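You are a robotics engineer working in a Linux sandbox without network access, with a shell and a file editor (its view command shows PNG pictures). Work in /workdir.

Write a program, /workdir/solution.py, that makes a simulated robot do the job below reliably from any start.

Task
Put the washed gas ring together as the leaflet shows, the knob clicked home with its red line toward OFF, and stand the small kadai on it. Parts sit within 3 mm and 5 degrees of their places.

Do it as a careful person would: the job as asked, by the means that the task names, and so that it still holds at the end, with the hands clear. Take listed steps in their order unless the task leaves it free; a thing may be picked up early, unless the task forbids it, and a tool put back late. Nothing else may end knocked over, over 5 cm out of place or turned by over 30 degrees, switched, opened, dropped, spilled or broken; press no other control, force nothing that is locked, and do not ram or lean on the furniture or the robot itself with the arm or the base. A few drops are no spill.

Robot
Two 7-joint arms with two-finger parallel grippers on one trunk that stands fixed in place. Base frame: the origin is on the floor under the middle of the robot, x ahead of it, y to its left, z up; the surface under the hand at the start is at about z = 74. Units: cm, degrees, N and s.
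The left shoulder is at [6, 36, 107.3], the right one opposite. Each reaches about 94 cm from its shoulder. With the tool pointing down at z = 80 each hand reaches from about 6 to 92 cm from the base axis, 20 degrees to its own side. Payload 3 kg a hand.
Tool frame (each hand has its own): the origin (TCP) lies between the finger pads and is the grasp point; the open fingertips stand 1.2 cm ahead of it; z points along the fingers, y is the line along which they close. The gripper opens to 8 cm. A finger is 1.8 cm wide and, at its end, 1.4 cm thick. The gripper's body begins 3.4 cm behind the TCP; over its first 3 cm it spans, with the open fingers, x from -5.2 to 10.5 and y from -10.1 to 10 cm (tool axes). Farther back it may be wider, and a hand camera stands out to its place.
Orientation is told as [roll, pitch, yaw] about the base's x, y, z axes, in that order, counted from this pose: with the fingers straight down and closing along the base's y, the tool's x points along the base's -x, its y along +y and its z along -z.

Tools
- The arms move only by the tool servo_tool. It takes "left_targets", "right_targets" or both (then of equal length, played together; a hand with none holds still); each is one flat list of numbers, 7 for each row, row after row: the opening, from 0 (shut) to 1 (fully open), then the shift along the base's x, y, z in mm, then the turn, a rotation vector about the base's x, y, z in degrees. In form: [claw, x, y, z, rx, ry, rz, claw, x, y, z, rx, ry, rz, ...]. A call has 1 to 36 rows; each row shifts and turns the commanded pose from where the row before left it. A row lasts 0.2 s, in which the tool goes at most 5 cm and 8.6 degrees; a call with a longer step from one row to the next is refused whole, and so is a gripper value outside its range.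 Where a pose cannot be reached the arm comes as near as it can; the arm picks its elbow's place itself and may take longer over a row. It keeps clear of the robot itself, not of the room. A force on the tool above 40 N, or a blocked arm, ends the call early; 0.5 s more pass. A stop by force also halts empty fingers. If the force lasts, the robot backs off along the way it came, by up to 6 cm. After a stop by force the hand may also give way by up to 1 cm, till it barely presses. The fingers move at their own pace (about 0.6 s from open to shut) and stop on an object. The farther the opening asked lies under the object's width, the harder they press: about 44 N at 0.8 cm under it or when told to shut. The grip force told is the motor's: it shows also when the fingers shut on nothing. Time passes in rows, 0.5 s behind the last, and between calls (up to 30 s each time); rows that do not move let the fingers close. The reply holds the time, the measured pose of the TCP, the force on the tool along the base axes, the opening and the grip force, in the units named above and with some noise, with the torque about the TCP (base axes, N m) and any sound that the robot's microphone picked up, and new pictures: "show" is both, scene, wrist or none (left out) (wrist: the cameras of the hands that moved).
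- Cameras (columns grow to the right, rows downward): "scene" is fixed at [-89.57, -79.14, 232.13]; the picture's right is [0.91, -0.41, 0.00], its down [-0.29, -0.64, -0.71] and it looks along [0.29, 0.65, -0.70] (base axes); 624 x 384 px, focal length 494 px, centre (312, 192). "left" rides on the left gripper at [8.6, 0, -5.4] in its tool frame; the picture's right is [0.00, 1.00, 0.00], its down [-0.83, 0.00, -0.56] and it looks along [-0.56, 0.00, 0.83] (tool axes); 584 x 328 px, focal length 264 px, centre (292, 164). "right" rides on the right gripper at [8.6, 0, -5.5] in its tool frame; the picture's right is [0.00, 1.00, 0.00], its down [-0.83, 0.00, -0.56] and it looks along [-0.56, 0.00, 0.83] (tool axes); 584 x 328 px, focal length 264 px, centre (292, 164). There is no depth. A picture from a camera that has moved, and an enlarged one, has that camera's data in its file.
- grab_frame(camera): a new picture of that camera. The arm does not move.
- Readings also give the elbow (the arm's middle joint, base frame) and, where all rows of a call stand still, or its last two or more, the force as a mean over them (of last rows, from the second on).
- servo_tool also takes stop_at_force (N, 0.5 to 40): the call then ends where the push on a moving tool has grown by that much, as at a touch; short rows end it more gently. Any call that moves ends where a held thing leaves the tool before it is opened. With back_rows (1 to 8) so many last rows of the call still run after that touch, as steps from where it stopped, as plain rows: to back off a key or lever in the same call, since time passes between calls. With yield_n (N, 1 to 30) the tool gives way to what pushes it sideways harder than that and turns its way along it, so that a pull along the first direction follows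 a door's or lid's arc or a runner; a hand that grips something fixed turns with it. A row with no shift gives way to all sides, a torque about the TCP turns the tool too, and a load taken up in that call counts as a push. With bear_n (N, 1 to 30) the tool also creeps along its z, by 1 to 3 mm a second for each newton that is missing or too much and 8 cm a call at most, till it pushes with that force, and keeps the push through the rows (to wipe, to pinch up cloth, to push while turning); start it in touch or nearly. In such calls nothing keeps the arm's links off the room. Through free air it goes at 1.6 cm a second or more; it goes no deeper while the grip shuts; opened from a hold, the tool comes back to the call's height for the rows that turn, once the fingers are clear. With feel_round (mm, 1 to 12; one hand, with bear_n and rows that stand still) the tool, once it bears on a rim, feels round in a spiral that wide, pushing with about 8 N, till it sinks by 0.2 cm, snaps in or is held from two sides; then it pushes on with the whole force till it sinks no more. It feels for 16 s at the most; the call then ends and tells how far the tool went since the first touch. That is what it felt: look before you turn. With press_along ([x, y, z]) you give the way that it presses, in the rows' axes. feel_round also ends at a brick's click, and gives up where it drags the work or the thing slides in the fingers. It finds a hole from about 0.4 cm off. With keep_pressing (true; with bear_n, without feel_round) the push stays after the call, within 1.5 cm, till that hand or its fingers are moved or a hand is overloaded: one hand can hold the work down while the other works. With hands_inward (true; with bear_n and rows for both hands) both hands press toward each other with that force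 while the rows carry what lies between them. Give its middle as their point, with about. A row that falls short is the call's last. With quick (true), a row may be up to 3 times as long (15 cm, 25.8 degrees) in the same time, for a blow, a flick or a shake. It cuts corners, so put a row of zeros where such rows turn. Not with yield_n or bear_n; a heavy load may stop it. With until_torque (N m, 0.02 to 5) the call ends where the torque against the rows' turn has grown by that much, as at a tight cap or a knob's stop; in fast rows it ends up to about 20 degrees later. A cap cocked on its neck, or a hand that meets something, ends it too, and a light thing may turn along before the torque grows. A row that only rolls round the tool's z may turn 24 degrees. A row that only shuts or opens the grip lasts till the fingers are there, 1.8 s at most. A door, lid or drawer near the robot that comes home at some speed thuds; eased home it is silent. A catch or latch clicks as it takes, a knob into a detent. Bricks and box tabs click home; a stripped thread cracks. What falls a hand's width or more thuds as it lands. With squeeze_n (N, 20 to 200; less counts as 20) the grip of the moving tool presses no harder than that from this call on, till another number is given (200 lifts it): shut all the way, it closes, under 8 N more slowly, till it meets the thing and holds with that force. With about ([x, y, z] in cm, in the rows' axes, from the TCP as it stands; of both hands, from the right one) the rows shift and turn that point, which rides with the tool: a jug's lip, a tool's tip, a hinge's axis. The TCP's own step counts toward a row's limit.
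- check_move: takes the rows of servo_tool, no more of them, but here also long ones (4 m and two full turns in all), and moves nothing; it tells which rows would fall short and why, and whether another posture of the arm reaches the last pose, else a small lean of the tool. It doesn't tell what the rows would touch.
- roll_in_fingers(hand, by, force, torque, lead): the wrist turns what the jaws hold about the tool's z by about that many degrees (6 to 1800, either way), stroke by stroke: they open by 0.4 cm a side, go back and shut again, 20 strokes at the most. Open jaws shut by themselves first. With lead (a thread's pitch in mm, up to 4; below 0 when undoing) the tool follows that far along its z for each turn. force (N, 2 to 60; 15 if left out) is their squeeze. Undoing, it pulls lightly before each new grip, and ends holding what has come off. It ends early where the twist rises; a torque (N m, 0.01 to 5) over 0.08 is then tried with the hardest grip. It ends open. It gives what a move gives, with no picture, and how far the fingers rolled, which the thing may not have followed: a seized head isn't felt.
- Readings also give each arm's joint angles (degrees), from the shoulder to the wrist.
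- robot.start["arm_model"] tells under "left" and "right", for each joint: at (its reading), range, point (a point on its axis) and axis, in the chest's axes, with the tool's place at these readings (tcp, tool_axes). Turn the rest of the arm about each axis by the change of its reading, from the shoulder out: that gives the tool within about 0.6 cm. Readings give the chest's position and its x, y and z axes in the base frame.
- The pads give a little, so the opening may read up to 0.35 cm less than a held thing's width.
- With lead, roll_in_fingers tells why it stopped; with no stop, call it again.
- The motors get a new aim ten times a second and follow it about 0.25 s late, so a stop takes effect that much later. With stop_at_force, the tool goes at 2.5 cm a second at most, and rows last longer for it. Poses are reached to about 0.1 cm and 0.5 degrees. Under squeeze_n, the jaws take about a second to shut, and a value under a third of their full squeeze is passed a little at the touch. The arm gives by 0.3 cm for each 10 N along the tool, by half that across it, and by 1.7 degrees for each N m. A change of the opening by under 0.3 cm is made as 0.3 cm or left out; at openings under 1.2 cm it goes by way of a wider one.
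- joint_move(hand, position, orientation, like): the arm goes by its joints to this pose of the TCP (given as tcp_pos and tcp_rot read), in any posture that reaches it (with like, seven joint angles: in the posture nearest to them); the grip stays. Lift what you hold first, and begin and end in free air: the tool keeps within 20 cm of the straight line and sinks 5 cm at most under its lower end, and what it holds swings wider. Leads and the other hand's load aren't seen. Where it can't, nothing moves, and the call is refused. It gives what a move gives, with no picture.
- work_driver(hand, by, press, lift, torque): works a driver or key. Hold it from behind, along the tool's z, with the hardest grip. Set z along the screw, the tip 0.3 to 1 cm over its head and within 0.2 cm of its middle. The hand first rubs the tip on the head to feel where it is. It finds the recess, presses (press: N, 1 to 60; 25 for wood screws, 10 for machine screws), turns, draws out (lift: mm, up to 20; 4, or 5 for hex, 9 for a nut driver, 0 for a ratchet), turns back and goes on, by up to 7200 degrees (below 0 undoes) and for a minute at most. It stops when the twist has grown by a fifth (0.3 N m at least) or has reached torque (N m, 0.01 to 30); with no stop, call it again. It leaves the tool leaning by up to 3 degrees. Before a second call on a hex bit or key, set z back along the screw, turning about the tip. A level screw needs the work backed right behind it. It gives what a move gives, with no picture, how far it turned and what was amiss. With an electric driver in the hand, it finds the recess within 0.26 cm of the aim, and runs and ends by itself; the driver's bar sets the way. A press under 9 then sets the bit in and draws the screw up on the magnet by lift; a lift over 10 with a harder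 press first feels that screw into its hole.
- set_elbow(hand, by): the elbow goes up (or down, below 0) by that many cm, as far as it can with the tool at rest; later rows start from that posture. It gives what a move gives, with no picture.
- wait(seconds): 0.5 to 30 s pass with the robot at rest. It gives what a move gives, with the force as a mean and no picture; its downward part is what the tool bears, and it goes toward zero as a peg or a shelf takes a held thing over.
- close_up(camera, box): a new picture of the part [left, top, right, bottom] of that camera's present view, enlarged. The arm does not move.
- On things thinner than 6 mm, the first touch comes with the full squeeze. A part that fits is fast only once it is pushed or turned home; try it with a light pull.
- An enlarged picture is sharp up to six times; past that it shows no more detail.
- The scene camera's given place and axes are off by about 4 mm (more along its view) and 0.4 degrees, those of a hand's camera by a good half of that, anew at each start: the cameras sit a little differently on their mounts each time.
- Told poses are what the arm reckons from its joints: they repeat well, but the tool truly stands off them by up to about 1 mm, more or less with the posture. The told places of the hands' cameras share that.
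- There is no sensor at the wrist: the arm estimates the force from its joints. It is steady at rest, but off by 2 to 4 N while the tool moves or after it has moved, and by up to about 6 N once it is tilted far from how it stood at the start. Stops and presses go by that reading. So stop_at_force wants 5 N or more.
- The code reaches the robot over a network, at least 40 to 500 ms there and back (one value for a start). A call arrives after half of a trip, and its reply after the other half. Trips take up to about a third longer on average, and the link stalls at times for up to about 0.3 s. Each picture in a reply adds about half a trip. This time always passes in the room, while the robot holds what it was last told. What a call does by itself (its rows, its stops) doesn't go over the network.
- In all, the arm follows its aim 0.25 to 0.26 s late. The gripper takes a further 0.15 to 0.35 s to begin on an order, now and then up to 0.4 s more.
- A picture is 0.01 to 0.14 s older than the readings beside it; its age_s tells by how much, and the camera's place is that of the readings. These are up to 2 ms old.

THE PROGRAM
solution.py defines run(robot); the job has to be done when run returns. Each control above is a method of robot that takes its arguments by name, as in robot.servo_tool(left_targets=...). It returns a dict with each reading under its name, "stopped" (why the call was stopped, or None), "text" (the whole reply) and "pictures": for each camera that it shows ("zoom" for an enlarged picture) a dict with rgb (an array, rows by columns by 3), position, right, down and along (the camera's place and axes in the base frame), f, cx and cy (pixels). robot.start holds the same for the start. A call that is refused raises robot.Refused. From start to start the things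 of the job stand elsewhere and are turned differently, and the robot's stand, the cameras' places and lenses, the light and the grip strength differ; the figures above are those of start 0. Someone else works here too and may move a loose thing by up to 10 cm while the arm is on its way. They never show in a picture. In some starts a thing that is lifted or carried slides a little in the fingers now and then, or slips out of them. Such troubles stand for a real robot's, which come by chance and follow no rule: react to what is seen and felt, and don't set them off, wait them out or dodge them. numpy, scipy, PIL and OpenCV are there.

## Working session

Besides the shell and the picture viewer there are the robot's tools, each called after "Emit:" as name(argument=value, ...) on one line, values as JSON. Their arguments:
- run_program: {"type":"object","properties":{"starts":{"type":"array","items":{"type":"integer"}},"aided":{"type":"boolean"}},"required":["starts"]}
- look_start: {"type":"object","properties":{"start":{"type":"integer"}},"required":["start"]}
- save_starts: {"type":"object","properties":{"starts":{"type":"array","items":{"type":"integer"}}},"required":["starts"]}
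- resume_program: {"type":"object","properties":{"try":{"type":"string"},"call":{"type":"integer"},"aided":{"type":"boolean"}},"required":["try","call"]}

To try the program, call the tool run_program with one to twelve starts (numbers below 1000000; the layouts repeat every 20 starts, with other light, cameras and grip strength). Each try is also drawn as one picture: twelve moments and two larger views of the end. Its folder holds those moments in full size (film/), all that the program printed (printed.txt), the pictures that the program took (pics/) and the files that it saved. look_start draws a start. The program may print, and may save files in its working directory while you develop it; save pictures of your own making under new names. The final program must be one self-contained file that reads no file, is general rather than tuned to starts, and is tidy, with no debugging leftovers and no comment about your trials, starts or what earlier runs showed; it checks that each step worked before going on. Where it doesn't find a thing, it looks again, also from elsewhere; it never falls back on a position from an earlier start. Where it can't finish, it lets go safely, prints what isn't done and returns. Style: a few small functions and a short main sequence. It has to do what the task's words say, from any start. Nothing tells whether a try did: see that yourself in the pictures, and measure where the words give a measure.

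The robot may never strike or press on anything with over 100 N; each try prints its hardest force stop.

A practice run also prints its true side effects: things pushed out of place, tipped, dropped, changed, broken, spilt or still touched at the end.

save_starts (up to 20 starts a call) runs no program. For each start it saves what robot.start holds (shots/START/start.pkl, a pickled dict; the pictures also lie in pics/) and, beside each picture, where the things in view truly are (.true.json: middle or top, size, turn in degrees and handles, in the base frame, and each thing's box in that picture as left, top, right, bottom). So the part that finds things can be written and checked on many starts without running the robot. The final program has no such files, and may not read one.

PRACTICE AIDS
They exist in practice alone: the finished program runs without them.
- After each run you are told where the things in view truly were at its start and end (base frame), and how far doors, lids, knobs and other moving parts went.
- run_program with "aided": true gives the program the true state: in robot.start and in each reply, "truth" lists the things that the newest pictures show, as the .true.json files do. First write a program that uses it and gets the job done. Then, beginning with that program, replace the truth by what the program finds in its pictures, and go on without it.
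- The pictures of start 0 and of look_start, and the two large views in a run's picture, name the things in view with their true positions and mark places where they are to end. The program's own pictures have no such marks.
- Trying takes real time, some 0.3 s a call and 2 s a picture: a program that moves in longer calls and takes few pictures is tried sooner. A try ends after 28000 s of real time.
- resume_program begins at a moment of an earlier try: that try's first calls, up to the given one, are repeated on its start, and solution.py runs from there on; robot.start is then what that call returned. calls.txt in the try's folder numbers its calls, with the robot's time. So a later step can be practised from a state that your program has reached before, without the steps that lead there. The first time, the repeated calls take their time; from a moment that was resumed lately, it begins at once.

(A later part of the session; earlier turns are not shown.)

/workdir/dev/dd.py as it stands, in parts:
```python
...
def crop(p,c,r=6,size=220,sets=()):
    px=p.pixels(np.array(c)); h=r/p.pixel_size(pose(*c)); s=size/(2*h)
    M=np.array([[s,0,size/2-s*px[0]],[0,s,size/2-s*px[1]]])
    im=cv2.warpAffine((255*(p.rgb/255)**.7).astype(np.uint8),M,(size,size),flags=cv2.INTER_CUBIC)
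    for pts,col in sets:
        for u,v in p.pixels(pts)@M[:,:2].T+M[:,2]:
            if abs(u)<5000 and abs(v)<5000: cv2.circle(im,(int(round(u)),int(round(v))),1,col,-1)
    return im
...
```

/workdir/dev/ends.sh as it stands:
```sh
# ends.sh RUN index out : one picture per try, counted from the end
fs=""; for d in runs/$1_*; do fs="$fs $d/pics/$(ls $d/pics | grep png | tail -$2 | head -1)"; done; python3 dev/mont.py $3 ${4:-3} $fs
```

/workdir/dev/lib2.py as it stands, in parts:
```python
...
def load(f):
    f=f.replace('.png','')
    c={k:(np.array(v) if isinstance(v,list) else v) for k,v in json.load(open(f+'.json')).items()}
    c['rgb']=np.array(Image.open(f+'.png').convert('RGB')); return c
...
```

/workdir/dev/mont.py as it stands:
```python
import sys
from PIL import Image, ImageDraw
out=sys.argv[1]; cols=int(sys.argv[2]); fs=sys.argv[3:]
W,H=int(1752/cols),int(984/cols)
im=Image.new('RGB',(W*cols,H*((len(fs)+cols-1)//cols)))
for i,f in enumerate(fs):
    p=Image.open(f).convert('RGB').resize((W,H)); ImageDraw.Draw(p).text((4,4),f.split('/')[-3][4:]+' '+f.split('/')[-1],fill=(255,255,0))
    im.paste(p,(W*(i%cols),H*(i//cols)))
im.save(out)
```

View /workdir/dev/m1.png

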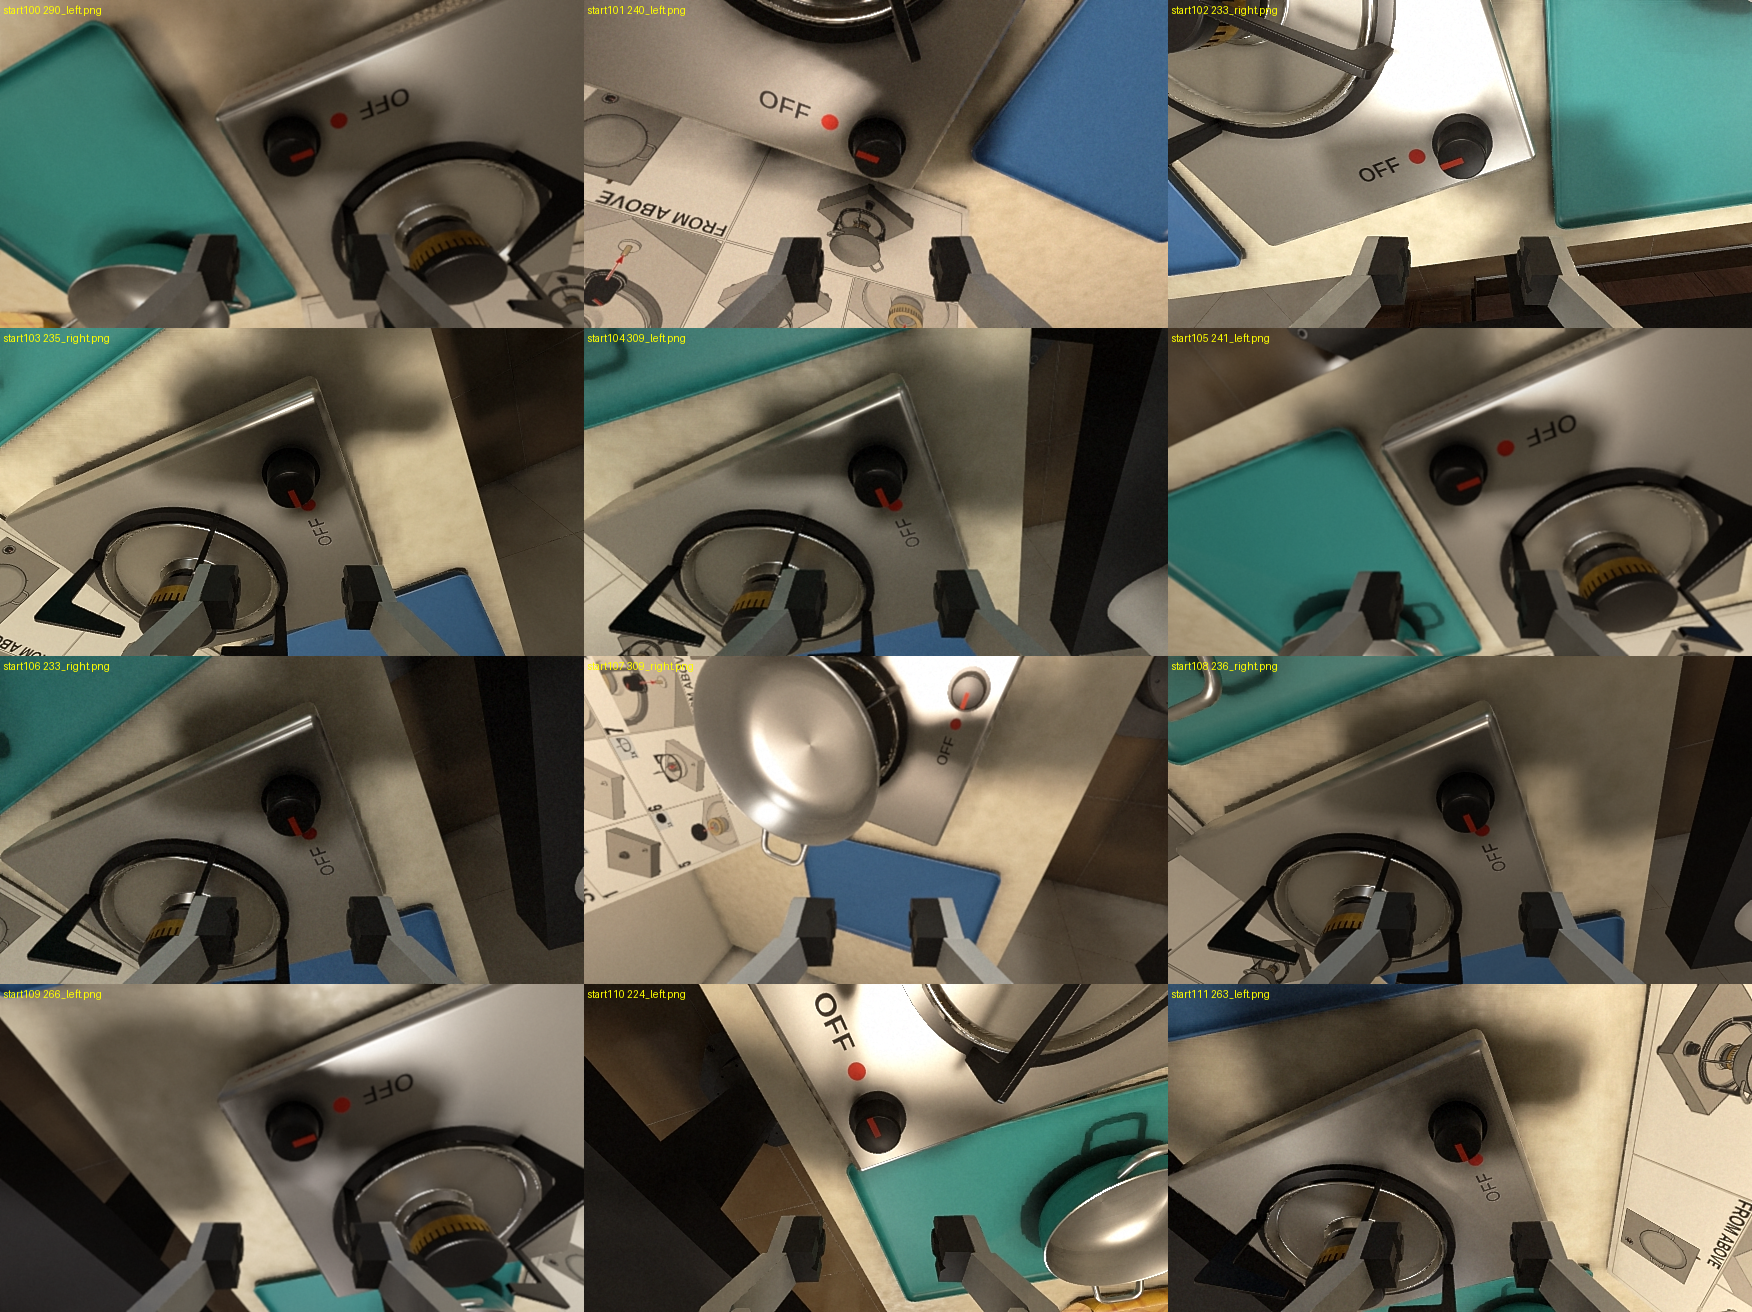

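Emit:
run_program(starts=[112,113,114,115,116,117,118,119,220,341,462,583])

```text
start 112: the program ran to its end; ended at 437 s after 304 calls; force stops 0; side effects: none; picture: runs/039_start112/film.png
truly, at the start (base frame, cm): single gas ring middle [55.8, 23.3, 78.2], turned -80.0 degrees; round drip tray middle [42.5, 59.8, 75.0], turned -92.0 degrees; grey burner base middle [47.9, 1.0, 75.5], turned -94.0 degrees; brass flame ring middle [40.5, -4.5, 75.0], turned -94.0 degrees; black burner top middle [47.1, -10.9, 75.1], turned -94.0 degrees; four prong pot rest middle [58.9, 50.3, 77.4], turned -92.0 degrees; small aluminium kadai middle [60.8, -8.7, 77.5], turned -94.0 degrees; black gas ring knob middle [45.8, -19.3, 75.6], turned 49.0 degrees; gas ring leaflet middle [83.0, 23.0, 87.3], turned -90.0 degrees; blue drying tray middle [51.5, 54.2, 74.6], turned -92.0 degrees; teal drying tray middle [52.8, -8.1, 74.6], turned -94.0 degrees; yellow napkin middle [71.1, -35.9, 74.6], its own corners [[63.7, -35.8, 74.1], [53.4, -45.4, 74.2], [72.1, -29.7, 74.2], [90.5, -29.3, 74.9]], 54% lying open
truly, at the end (base frame, cm): single gas ring middle [55.8, 23.3, 78.2], turned -80.0 degrees; round drip tray middle [58.6, 23.8, 80.6], turned -81.0 degrees; four prong pot rest middle [58.6, 23.8, 83.0], turned -80.0 degrees; small aluminium kadai middle [58.6, 23.9, 89.1], turned -81.0 degrees; black gas ring knob middle [47.5, 14.2, 81.5], turned -80.0 degrees; blue drying tray middle [51.5, 54.2, 74.6], turned -92.0 degrees
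the part has slipped out of the fingers

start 113: the program ran to its end; ended at 306 s after 230 calls; force stops 0; side effects: none; picture: runs/039_start113/film.png
truly, at the start (base frame, cm): single gas ring middle [56.1, 27.8, 78.2], turned -85.0 degrees; round drip tray middle [41.8, 62.4, 75.0], turned -86.0 degrees; grey burner base middle [47.1, 6.5, 75.5], turned -91.0 degrees; brass flame ring middle [40.0, 0.7, 75.0], turned -91.0 degrees; black burner top middle [46.9, -5.5, 75.1], turned -91.0 degrees; four prong pot rest middle [59.2, 54.9, 77.4], turned -86.0 degrees; small aluminium kadai middle [60.4, -2.6, 77.5], turned -91.0 degrees; black gas ring knob middle [37.9, -13.4, 75.6], turned 179.0 degrees; teal drying tray middle [52.4, -2.4, 74.6], turned -91.0 degrees; gas ring leaflet middle [82.9, 31.3, 87.3], turned -88.0 degrees; blue drying tray middle [51.4, 58.0, 74.6], turned -86.0 degrees; yellow napkin middle [71.1, -30.9, 74.6], its own corners [[63.7, -30.8, 74.1], [53.4, -40.4, 74.2], [72.1, -24.7, 74.2], [90.5, -24.3, 74.9]], 54% lying open
truly, at the end (base frame, cm): single gas ring middle [56.1, 27.8, 78.2], turned -85.0 degrees; round drip tray middle [58.8, 28.1, 80.6], turned -79.0 degrees; four prong pot rest middle [58.9, 28.1, 83.0], turned -85.0 degrees; small aluminium kadai middle [58.9, 28.1, 89.1], turned -84.0 degrees; black gas ring knob middle [47.0, 19.5, 81.5], turned -85.0 degrees; blue drying tray middle [51.4, 58.0, 74.6], turned -86.0 degrees

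start 114: the program ran to its end; ended at 421 s after 274 calls; force stops 0; side effects: none; picture: runs/039_start114/film.png
truly, at the start (base frame, cm): single gas ring middle [43.6, 8.5, 78.2], turned -88.0 degrees; round drip tray middle [37.4, 43.6, 75.0], turned -90.0 degrees; grey burner base middle [42.0, -11.9, 75.5], turned -88.0 degrees; brass flame ring middle [35.3, -18.2, 75.0], turned -88.0 degrees; black burner top middle [42.5, -23.9, 75.1], turned -88.0 degrees; four prong pot rest middle [54.2, 34.9, 77.4], turned -90.0 degrees; small aluminium kadai middle [55.9, -20.2, 77.5], turned -88.0 degrees; black gas ring knob middle [37.1, -39.3, 75.2], turned 36.0 degrees; teal drying tray middle [47.9, -20.5, 74.6], turned -88.0 degrees; gas ring leaflet middle [77.9, 13.0, 87.3], turned -90.0 degrees; blue drying tray middle [46.6, 38.4, 74.6], turned -90.0 degrees; yellow napkin middle [66.1, -51.0, 74.6], its own corners [[58.6, -50.8, 74.1], [48.4, -60.4, 74.2], [67.1, -44.8, 74.2], [85.5, -44.3, 74.9]], 54% lying open
truly, at the end (base frame, cm): single gas ring middle [43.6, 8.5, 78.2], turned -88.0 degrees; round drip tray middle [46.4, 8.5, 80.6], turned -87.0 degrees; grey burner base middle [46.5, 8.6, 82.3], turned -84.0 degrees; brass flame ring middle [46.5, 8.5, 83.5], turned -82.0 degrees; black burner top middle [46.5, 8.5, 84.2], turned -91.0 degrees; four prong pot rest middle [46.5, 8.6, 83.0], turned -88.0 degrees; small aluminium kadai middle [46.5, 8.5, 89.1], turned -89.0 degrees; black gas ring knob middle [34.1, 0.6, 81.5], turned -88.0 degrees; blue drying tray middle [46.6, 38.5, 74.6], turned -90.0 degrees
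the part has slipped out of the fingers

start 115: the program ran to its end; ended at 395 s after 268 calls; force stops 0; side effects: none; picture: runs/039_start115/film.png
truly, at the start (base frame, cm): single gas ring middle [60.1, 24.1, 78.2], turned -91.0 degrees; round drip tray middle [53.8, 62.5, 75.0], turned -91.0 degrees; grey burner base middle [52.3, 3.8, 75.5], turned -144.0 degrees; brass flame ring middle [49.5, -4.2, 75.0], turned -90.0 degrees; black burner top middle [56.5, -10.2, 75.1], turned -90.0 degrees; four prong pot rest middle [70.3, 53.3, 77.4], turned -91.0 degrees; small aluminium kadai middle [70.0, -7.0, 77.5], turned -90.0 degrees; black gas ring knob middle [54.8, -24.4, 75.2], turned -60.0 degrees; teal drying tray middle [62.0, -7.0, 74.6], turned -90.0 degrees; yellow napkin middle [81.1, -35.9, 74.6], its own corners [[73.7, -35.8, 74.1], [63.4, -45.4, 74.2], [82.1, -29.7, 74.2], [100.5, -29.3, 74.9]], 54% lying open
truly, at the end (base frame, cm): single gas ring middle [60.1, 24.1, 78.2], turned -91.0 degrees; round drip tray middle [62.9, 24.1, 80.6], turned -97.0 degrees; grey burner base middle [62.9, 24.1, 82.3], turned -154.0 degrees; brass flame ring middle [62.9, 24.1, 83.5], turned -92.0 degrees; four prong pot rest middle [62.9, 24.1, 83.0], turned -91.0 degrees; small aluminium kadai middle [62.9, 24.1, 89.1], turned -91.0 degrees; black gas ring knob middle [50.2, 16.7, 81.5], turned -91.0 degrees
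the part has slipped out of the fingers

start 116: the program ran to its end; ended at 312 s after 228 calls; force stops 0; side effects: none; picture: runs/039_start116/film.png
truly, at the start (base frame, cm): single gas ring middle [48.2, 23.2, 78.2], turned -82.0 degrees; grey burner base middle [41.1, 1.0, 75.5], turned -88.0 degrees; brass flame ring middle [33.8, 1.4, 75.0], turned 94.0 degrees; black burner top middle [41.6, -10.9, 75.1], turned -88.0 degrees; four prong pot rest middle [53.5, 53.7, 77.4], turned -91.0 degrees; small aluminium kadai middle [55.0, -7.2, 77.5], turned -88.0 degrees; black gas ring knob middle [37.6, -19.3, 75.6], turned 44.0 degrees; yellow napkin middle [66.1, -35.9, 74.6], its own corners [[58.7, -35.8, 74.1], [48.4, -45.4, 74.2], [67.1, -29.7, 74.2], [85.5, -29.3, 74.9]], 54% lying open; gas ring leaflet middle [78.3, 21.0, 87.3], turned -88.0 degrees; teal drying tray middle [47.0, -7.5, 74.6], turned -88.0 degrees
truly, at the end (base frame, cm): single gas ring middle [48.2, 23.2, 78.2], turned -82.0 degrees; round drip tray middle [51.0, 23.5, 80.6], turned -83.0 degrees; brass flame ring middle [50.9, 23.6, 83.5], turned 105.0 degrees; four prong pot rest middle [51.1, 23.6, 83.0], turned -83.0 degrees; small aluminium kadai middle [51.0, 23.6, 89.1], turned -82.0 degrees; black gas ring knob middle [39.5, 14.4, 81.5], turned -82.0 degrees; blue drying tray middle [45.9, 57.4, 74.6], turned -91.0 degrees

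start 117: the program ran to its end; ended at 388 s after 266 calls; force stops 0; side effects: none; picture: runs/039_start117/film.png
truly, at the start (base frame, cm): single gas ring middle [47.0, 12.0, 78.2], turned -84.0 degrees; round drip tray middle [36.7, 46.8, 75.0], turned -86.0 degrees; grey burner base middle [41.2, -8.5, 75.5], turned -89.0 degrees; brass flame ring middle [33.5, -6.7, 75.0], turned 80.0 degrees; black burner top middle [34.2, -15.4, 75.1], turned 4.0 degrees; four prong pot rest middle [54.0, 39.1, 77.4], turned -86.0 degrees; small aluminium kadai middle [54.8, -17.0, 77.5], turned -89.0 degrees; black gas ring knob middle [44.1, -33.0, 75.2], turned -38.0 degrees; gas ring leaflet middle [78.3, 14.7, 87.3], turned -86.0 degrees; teal drying tray middle [46.8, -17.1, 74.6], turned -89.0 degrees; blue drying tray middle [46.2, 42.2, 74.6], turned -86.0 degrees; yellow napkin middle [66.1, -45.9, 74.6], its own corners [[58.7, -45.8, 74.1], [48.4, -55.4, 74.2], [67.1, -39.7, 74.2], [85.5, -39.3, 74.9]], 54% lying open
truly, at the end (base frame, cm): single gas ring middle [47.0, 12.0, 78.2], turned -84.0 degrees; round drip tray middle [49.8, 12.3, 80.6], turned -83.0 degrees; grey burner base middle [49.8, 12.2, 82.3], turned -82.0 degrees; brass flame ring middle [49.8, 12.3, 83.5], turned 84.0 degrees; black burner top middle [49.8, 12.3, 84.2], turned 18.0 degrees; four prong pot rest middle [49.8, 12.2, 83.0], turned -84.0 degrees; small aluminium kadai middle [49.8, 12.3, 89.1], turned -86.0 degrees; black gas ring knob middle [38.1, 3.5, 81.5], turned -83.0 degrees; blue drying tray middle [46.2, 42.2, 74.6], turned -86.0 degrees
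the burner top has been moved

start 118: the program ran to its end; ended at 339 s after 227 calls; force stops 0; side effects: none; picture: runs/039_start118/film.png
truly, at the start (base frame, cm): single gas ring middle [48.9, 27.1, 78.2], turned -90.0 degrees; round drip tray middle [37.5, 66.0, 75.0], turned -91.0 degrees; grey burner base middle [35.0, 8.9, 75.5], turned -31.0 degrees; brass flame ring middle [34.5, 0.8, 75.0], turned -90.0 degrees; black burner top middle [41.5, -5.2, 75.1], turned -90.0 degrees; four prong pot rest middle [54.1, 56.8, 77.4], turned -91.0 degrees; small aluminium kadai middle [55.0, -2.0, 77.5], turned -90.0 degrees; black gas ring knob middle [45.0, -19.4, 75.2], turned 137.0 degrees; yellow napkin middle [66.1, -30.9, 74.6], its own corners [[58.7, -30.8, 74.1], [48.4, -40.4, 74.2], [67.1, -24.7, 74.2], [85.5, -24.3, 74.9]], 54% lying open; teal drying tray middle [47.0, -2.0, 74.6], turned -90.0 degrees; gas ring leaflet middle [77.2, 28.0, 87.3], turned -88.0 degrees; blue drying tray middle [46.6, 60.6, 74.6], turned -91.0 degrees
truly, at the end (base frame, cm): single gas ring middle [48.9, 27.1, 78.2], turned -90.0 degrees; round drip tray middle [51.6, 27.0, 80.6], turned -93.0 degrees; four prong pot rest middle [51.6, 27.1, 83.0], turned -90.0 degrees; small aluminium kadai middle [51.7, 27.1, 89.1], turned -90.0 degrees; black gas ring knob middle [39.1, 19.5, 81.5], turned -90.0 degrees; blue drying tray middle [46.6, 60.6, 74.6], turned -91.0 degrees

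start 119: the program ran to its end; ended at 332 s after 235 calls; force stops 0; side effects: none; picture: runs/039_start119/film.png
truly, at the start (base frame, cm): single gas ring middle [53.5, 23.3, 78.2], turned -86.0 degrees; round drip tray middle [42.2, 59.0, 75.0], turned -93.0 degrees; grey burner base middle [40.9, 3.1, 75.5], turned 80.0 degrees; brass flame ring middle [39.5, -4.2, 75.0], turned -90.0 degrees; black burner top middle [46.5, -10.2, 75.1], turned -90.0 degrees; four prong pot rest middle [58.5, 49.3, 77.4], turned -93.0 degrees; small aluminium kadai middle [59.6, -2.8, 77.5], turned -90.0 degrees; black gas ring knob middle [34.4, -24.1, 75.2], turned -32.0 degrees; blue drying tray middle [51.1, 53.3, 74.6], turned -93.0 degrees; teal drying tray middle [52.0, -7.0, 74.6], turned -90.0 degrees; yellow napkin middle [71.1, -36.0, 74.6], its own corners [[63.6, -35.8, 74.1], [53.4, -45.4, 74.2], [72.1, -29.8, 74.2], [90.5, -29.3, 74.9]], 54% lying open; gas ring leaflet middle [82.9, 26.0, 87.3], turned -86.0 degrees
truly, at the end (base frame, cm): single gas ring middle [53.5, 23.4, 78.2], turned -86.0 degrees; round drip tray middle [56.2, 23.6, 80.6], turned -97.0 degrees; four prong pot rest middle [56.2, 23.6, 83.0], turned -86.0 degrees; small aluminium kadai middle [56.3, 23.6, 89.1], turned -85.0 degrees; black gas ring knob middle [44.3, 15.2, 81.5], turned -85.0 degrees; blue drying tray middle [51.1, 53.3, 74.6], turned -93.0 degrees

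start 220: the program ran to its end; ended at 362 s after 258 calls; force stops 0; side effects: none; picture: runs/039_start220/film.png
truly, at the start (base frame, cm): single gas ring middle [50.4, 29.3, 78.2], turned -90.0 degrees; grey burner base middle [41.3, 7.5, 75.5], turned -90.0 degrees; brass flame ring middle [34.3, 1.5, 75.0], turned -90.0 degrees; black burner top middle [41.4, -4.5, 75.1], turned -90.0 degrees; four prong pot rest middle [54.1, 57.2, 77.4], turned -90.0 degrees; small aluminium kadai middle [54.9, -1.3, 77.5], turned -90.0 degrees; gas ring leaflet middle [77.7, 32.4, 87.3], turned -94.0 degrees; teal drying tray middle [46.9, -1.3, 74.6], turned -90.0 degrees; blue drying tray middle [46.5, 60.8, 74.6], turned -90.0 degrees; yellow napkin middle [66.1, -31.0, 74.6], its own corners [[58.6, -30.8, 74.1], [48.4, -40.4, 74.2], [67.1, -24.8, 74.2], [85.5, -24.3, 74.9]], 54% lying open
truly, at the end (base frame, cm): single gas ring middle [50.4, 29.3, 78.2], turned -90.0 degrees; round drip tray middle [53.2, 29.2, 80.6], turned -91.0 degrees; four prong pot rest middle [53.2, 29.3, 83.0], turned -91.0 degrees; small aluminium kadai middle [53.3, 29.2, 89.1], turned -91.0 degrees; black gas ring knob middle [40.6, 21.8, 81.5], turned -90.0 degrees; blue drying tray middle [46.5, 60.8, 74.6], turned -90.0 degrees
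the knob has been moved

start 341: the program ran to its end; ended at 453 s after 292 calls; force stops 0; side effects: none; picture: runs/039_start341/film.png
truly, at the start (base frame, cm): single gas ring middle [52.9, 17.3, 78.2], turned 92.0 degrees; round drip tray middle [35.8, 53.9, 75.0], turned -91.0 degrees; grey burner base middle [40.6, -2.6, 75.5], turned 111.0 degrees; brass flame ring middle [34.9, -10.8, 75.0], turned -88.0 degrees; black burner top middle [42.1, -16.6, 75.1], turned -88.0 degrees; four prong pot rest middle [52.5, 44.9, 77.4], turned -91.0 degrees; small aluminium kadai middle [55.9, -9.6, 77.5], turned -90.0 degrees; black gas ring knob middle [37.2, -25.2, 75.6], turned -12.0 degrees; teal drying tray middle [47.5, -13.2, 74.6], turned -88.0 degrees; gas ring leaflet middle [78.0, 18.0, 87.3], turned -90.0 degrees; yellow napkin middle [66.1, -41.0, 74.6], its own corners [[58.6, -40.8, 74.1], [48.4, -50.4, 74.2], [67.1, -34.8, 74.2], [85.5, -34.3, 74.9]], 54% lying open; blue drying tray middle [45.0, 48.6, 74.6], turned -91.0 degrees
truly, at the end (base frame, cm): single gas ring middle [52.9, 17.3, 78.2], turned 92.0 degrees; round drip tray middle [50.0, 17.1, 80.6], turned -72.0 degrees; grey burner base middle [50.0, 17.1, 82.3], turned 114.0 degrees; brass flame ring middle [50.0, 17.2, 83.5], turned -84.0 degrees; black burner top middle [50.0, 17.2, 84.2], turned -77.0 degrees; four prong pot rest middle [50.1, 17.2, 83.0], turned -87.0 degrees; small aluminium kadai middle [50.0, 17.1, 89.1], turned -87.0 degrees; blue drying tray middle [45.0, 48.6, 74.6], turned -91.0 degrees
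the part has slipped out of the fingers
the burner top has been moved

start 462: the program ran to its end; ended at 592 s after 333 calls; force stops 0; side effects: none; picture: runs/039_start462/film.png
truly, at the start (base frame, cm): single gas ring middle [66.6, 18.0, 78.2], turned -80.0 degrees; round drip tray middle [54.4, 56.8, 75.0], turned -90.0 degrees; grey burner base middle [56.5, -3.2, 75.5], turned -90.0 degrees; brass flame ring middle [48.6, -10.6, 75.0], turned 6.0 degrees; black burner top middle [56.5, -15.2, 75.1], turned -90.0 degrees; four prong pot rest middle [71.1, 47.9, 77.4], turned -90.0 degrees; small aluminium kadai middle [70.0, -12.0, 77.5], turned -90.0 degrees; black gas ring knob middle [62.4, -28.9, 75.2], turned -171.0 degrees; teal drying tray middle [62.0, -12.0, 74.6], turned -90.0 degrees
truly, at the end (base frame, cm): single gas ring middle [66.6, 18.1, 78.2], turned -80.0 degrees; round drip tray middle [69.5, 18.6, 80.6], turned -78.0 degrees; four prong pot rest middle [69.4, 18.6, 83.0], turned -80.0 degrees; small aluminium kadai middle [69.4, 18.6, 89.1], turned -78.0 degrees; black gas ring knob middle [58.3, 8.9, 81.5], turned -79.0 degrees
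the part has slipped out of the fingers
the burner top has been moved
the part has slipped out of the fingers

start 583: the program ran to its end; ended at 410 s after 233 calls; force stops 0; side effects: none; picture: runs/039_start583/film.png
truly, at the start (base frame, cm): single gas ring middle [53.4, 12.6, 78.2], turned -100.0 degrees; round drip tray middle [41.9, 51.2, 75.0], turned -88.0 degrees; grey burner base middle [44.9, -7.7, 75.5], turned -17.0 degrees; brass flame ring middle [38.8, -16.2, 75.0], turned 180.0 degrees; black burner top middle [46.1, -21.6, 75.1], turned -94.0 degrees; four prong pot rest middle [60.2, 51.1, 77.4], turned -95.0 degrees; small aluminium kadai middle [59.8, -19.5, 77.5], turned -94.0 degrees; black gas ring knob middle [46.8, -28.3, 75.6], turned -90.0 degrees; teal drying tray middle [51.8, -18.9, 74.6], turned -94.0 degrees; gas ring leaflet middle [82.7, 13.0, 87.3], turned -90.0 degrees; blue drying tray middle [51.3, 46.2, 74.6], turned -88.0 degrees
truly, at the end (base frame, cm): single gas ring middle [53.4, 12.6, 78.2], turned -100.0 degrees; round drip tray middle [56.2, 12.1, 80.6], turned -98.0 degrees; grey burner base middle [56.1, 12.1, 82.3], turned 3.0 degrees; brass flame ring middle [56.1, 12.1, 83.5], turned 169.0 degrees; black burner top middle [56.1, 12.2, 84.2], turned -108.0 degrees; four prong pot rest middle [56.1, 12.1, 83.0], turned -100.0 degrees; small aluminium kadai middle [56.2, 12.1, 89.1], turned -100.0 degrees; black gas ring knob middle [42.4, 6.9, 81.5], turned -99.0 degrees; blue drying tray middle [51.3, 46.2, 74.6], turned -88.0 degrees
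```

```bash
cd /workdir && sh dev/ends.sh 039 15 dev/m1.png && cat > dev/stack.py <<'EOF'
# crop of the burner in each try's look after the pot rest is set (last look that has the burner large in view before the knob)
import glob,json,numpy as np,sys
from PIL import Image, ImageDraw
B={0:(53.2,29.3),1:(50.1,17.2),2:(69.4,18.6),3:(56.2,12.1),4:(48.9,12.9),5:(45.7,28.4),6:(47.7,12.3),7:(69.2,7.5),8:(53.6,14.3),9:(57.5,15.6),10:(56.8,23.2),11:(42.7,12.7),12:(58.6,23.8),13:(58.9,28.1),14:(46.4,8.6),15:(62.9,24.1),16:(51,23.6),17:(49.8,12.3),18:(51.7,27.1),19:(56.3,23.6)}
ds=sorted(glob.glob('runs/038_*'))+sorted(glob.glob('runs/039_*'))
im=Image.new('RGB',(292*6,292*4))
for i,d in enumerate(ds):
    n=int(d.split('start')[1]); P=np.array([*B[n%20],83.3]); c=[]
    for j in sorted(glob.glob(d+'/pics/*.json')):
        if 'zoom' in j or 'scene' in j: continue
        k=json.load(open(j)); v=P-k['position']; z=v@k['along']
        u,w=k['cx']+k['f']*(v@k['right'])/z,k['cy']+k['f']*(v@k['down'])/z
        if z>0 and 60<u<524 and 40<w<230 and 93<k['position'][2]<100.5 and np.hypot(*v[:2])<17: c.append((j,u,w,k['f']*5/z))
    j,u,w,r=c[-1]
    p=Image.open(j[:-4]+'png').convert('RGB').crop((u-r,w-r,u+r,w+r)).resize((292,292),Image.LANCZOS)
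    ImageDraw.Draw(p).text((4,4),'%d %s'%(n,j.split('/')[-1][:3]),fill=(255,255,0)); im.paste(p,(292*(i%6),292*(i//6)))
im.save('dev/m2.png')
EOF
python3 dev/stack.py
```

```text
(no output)
```

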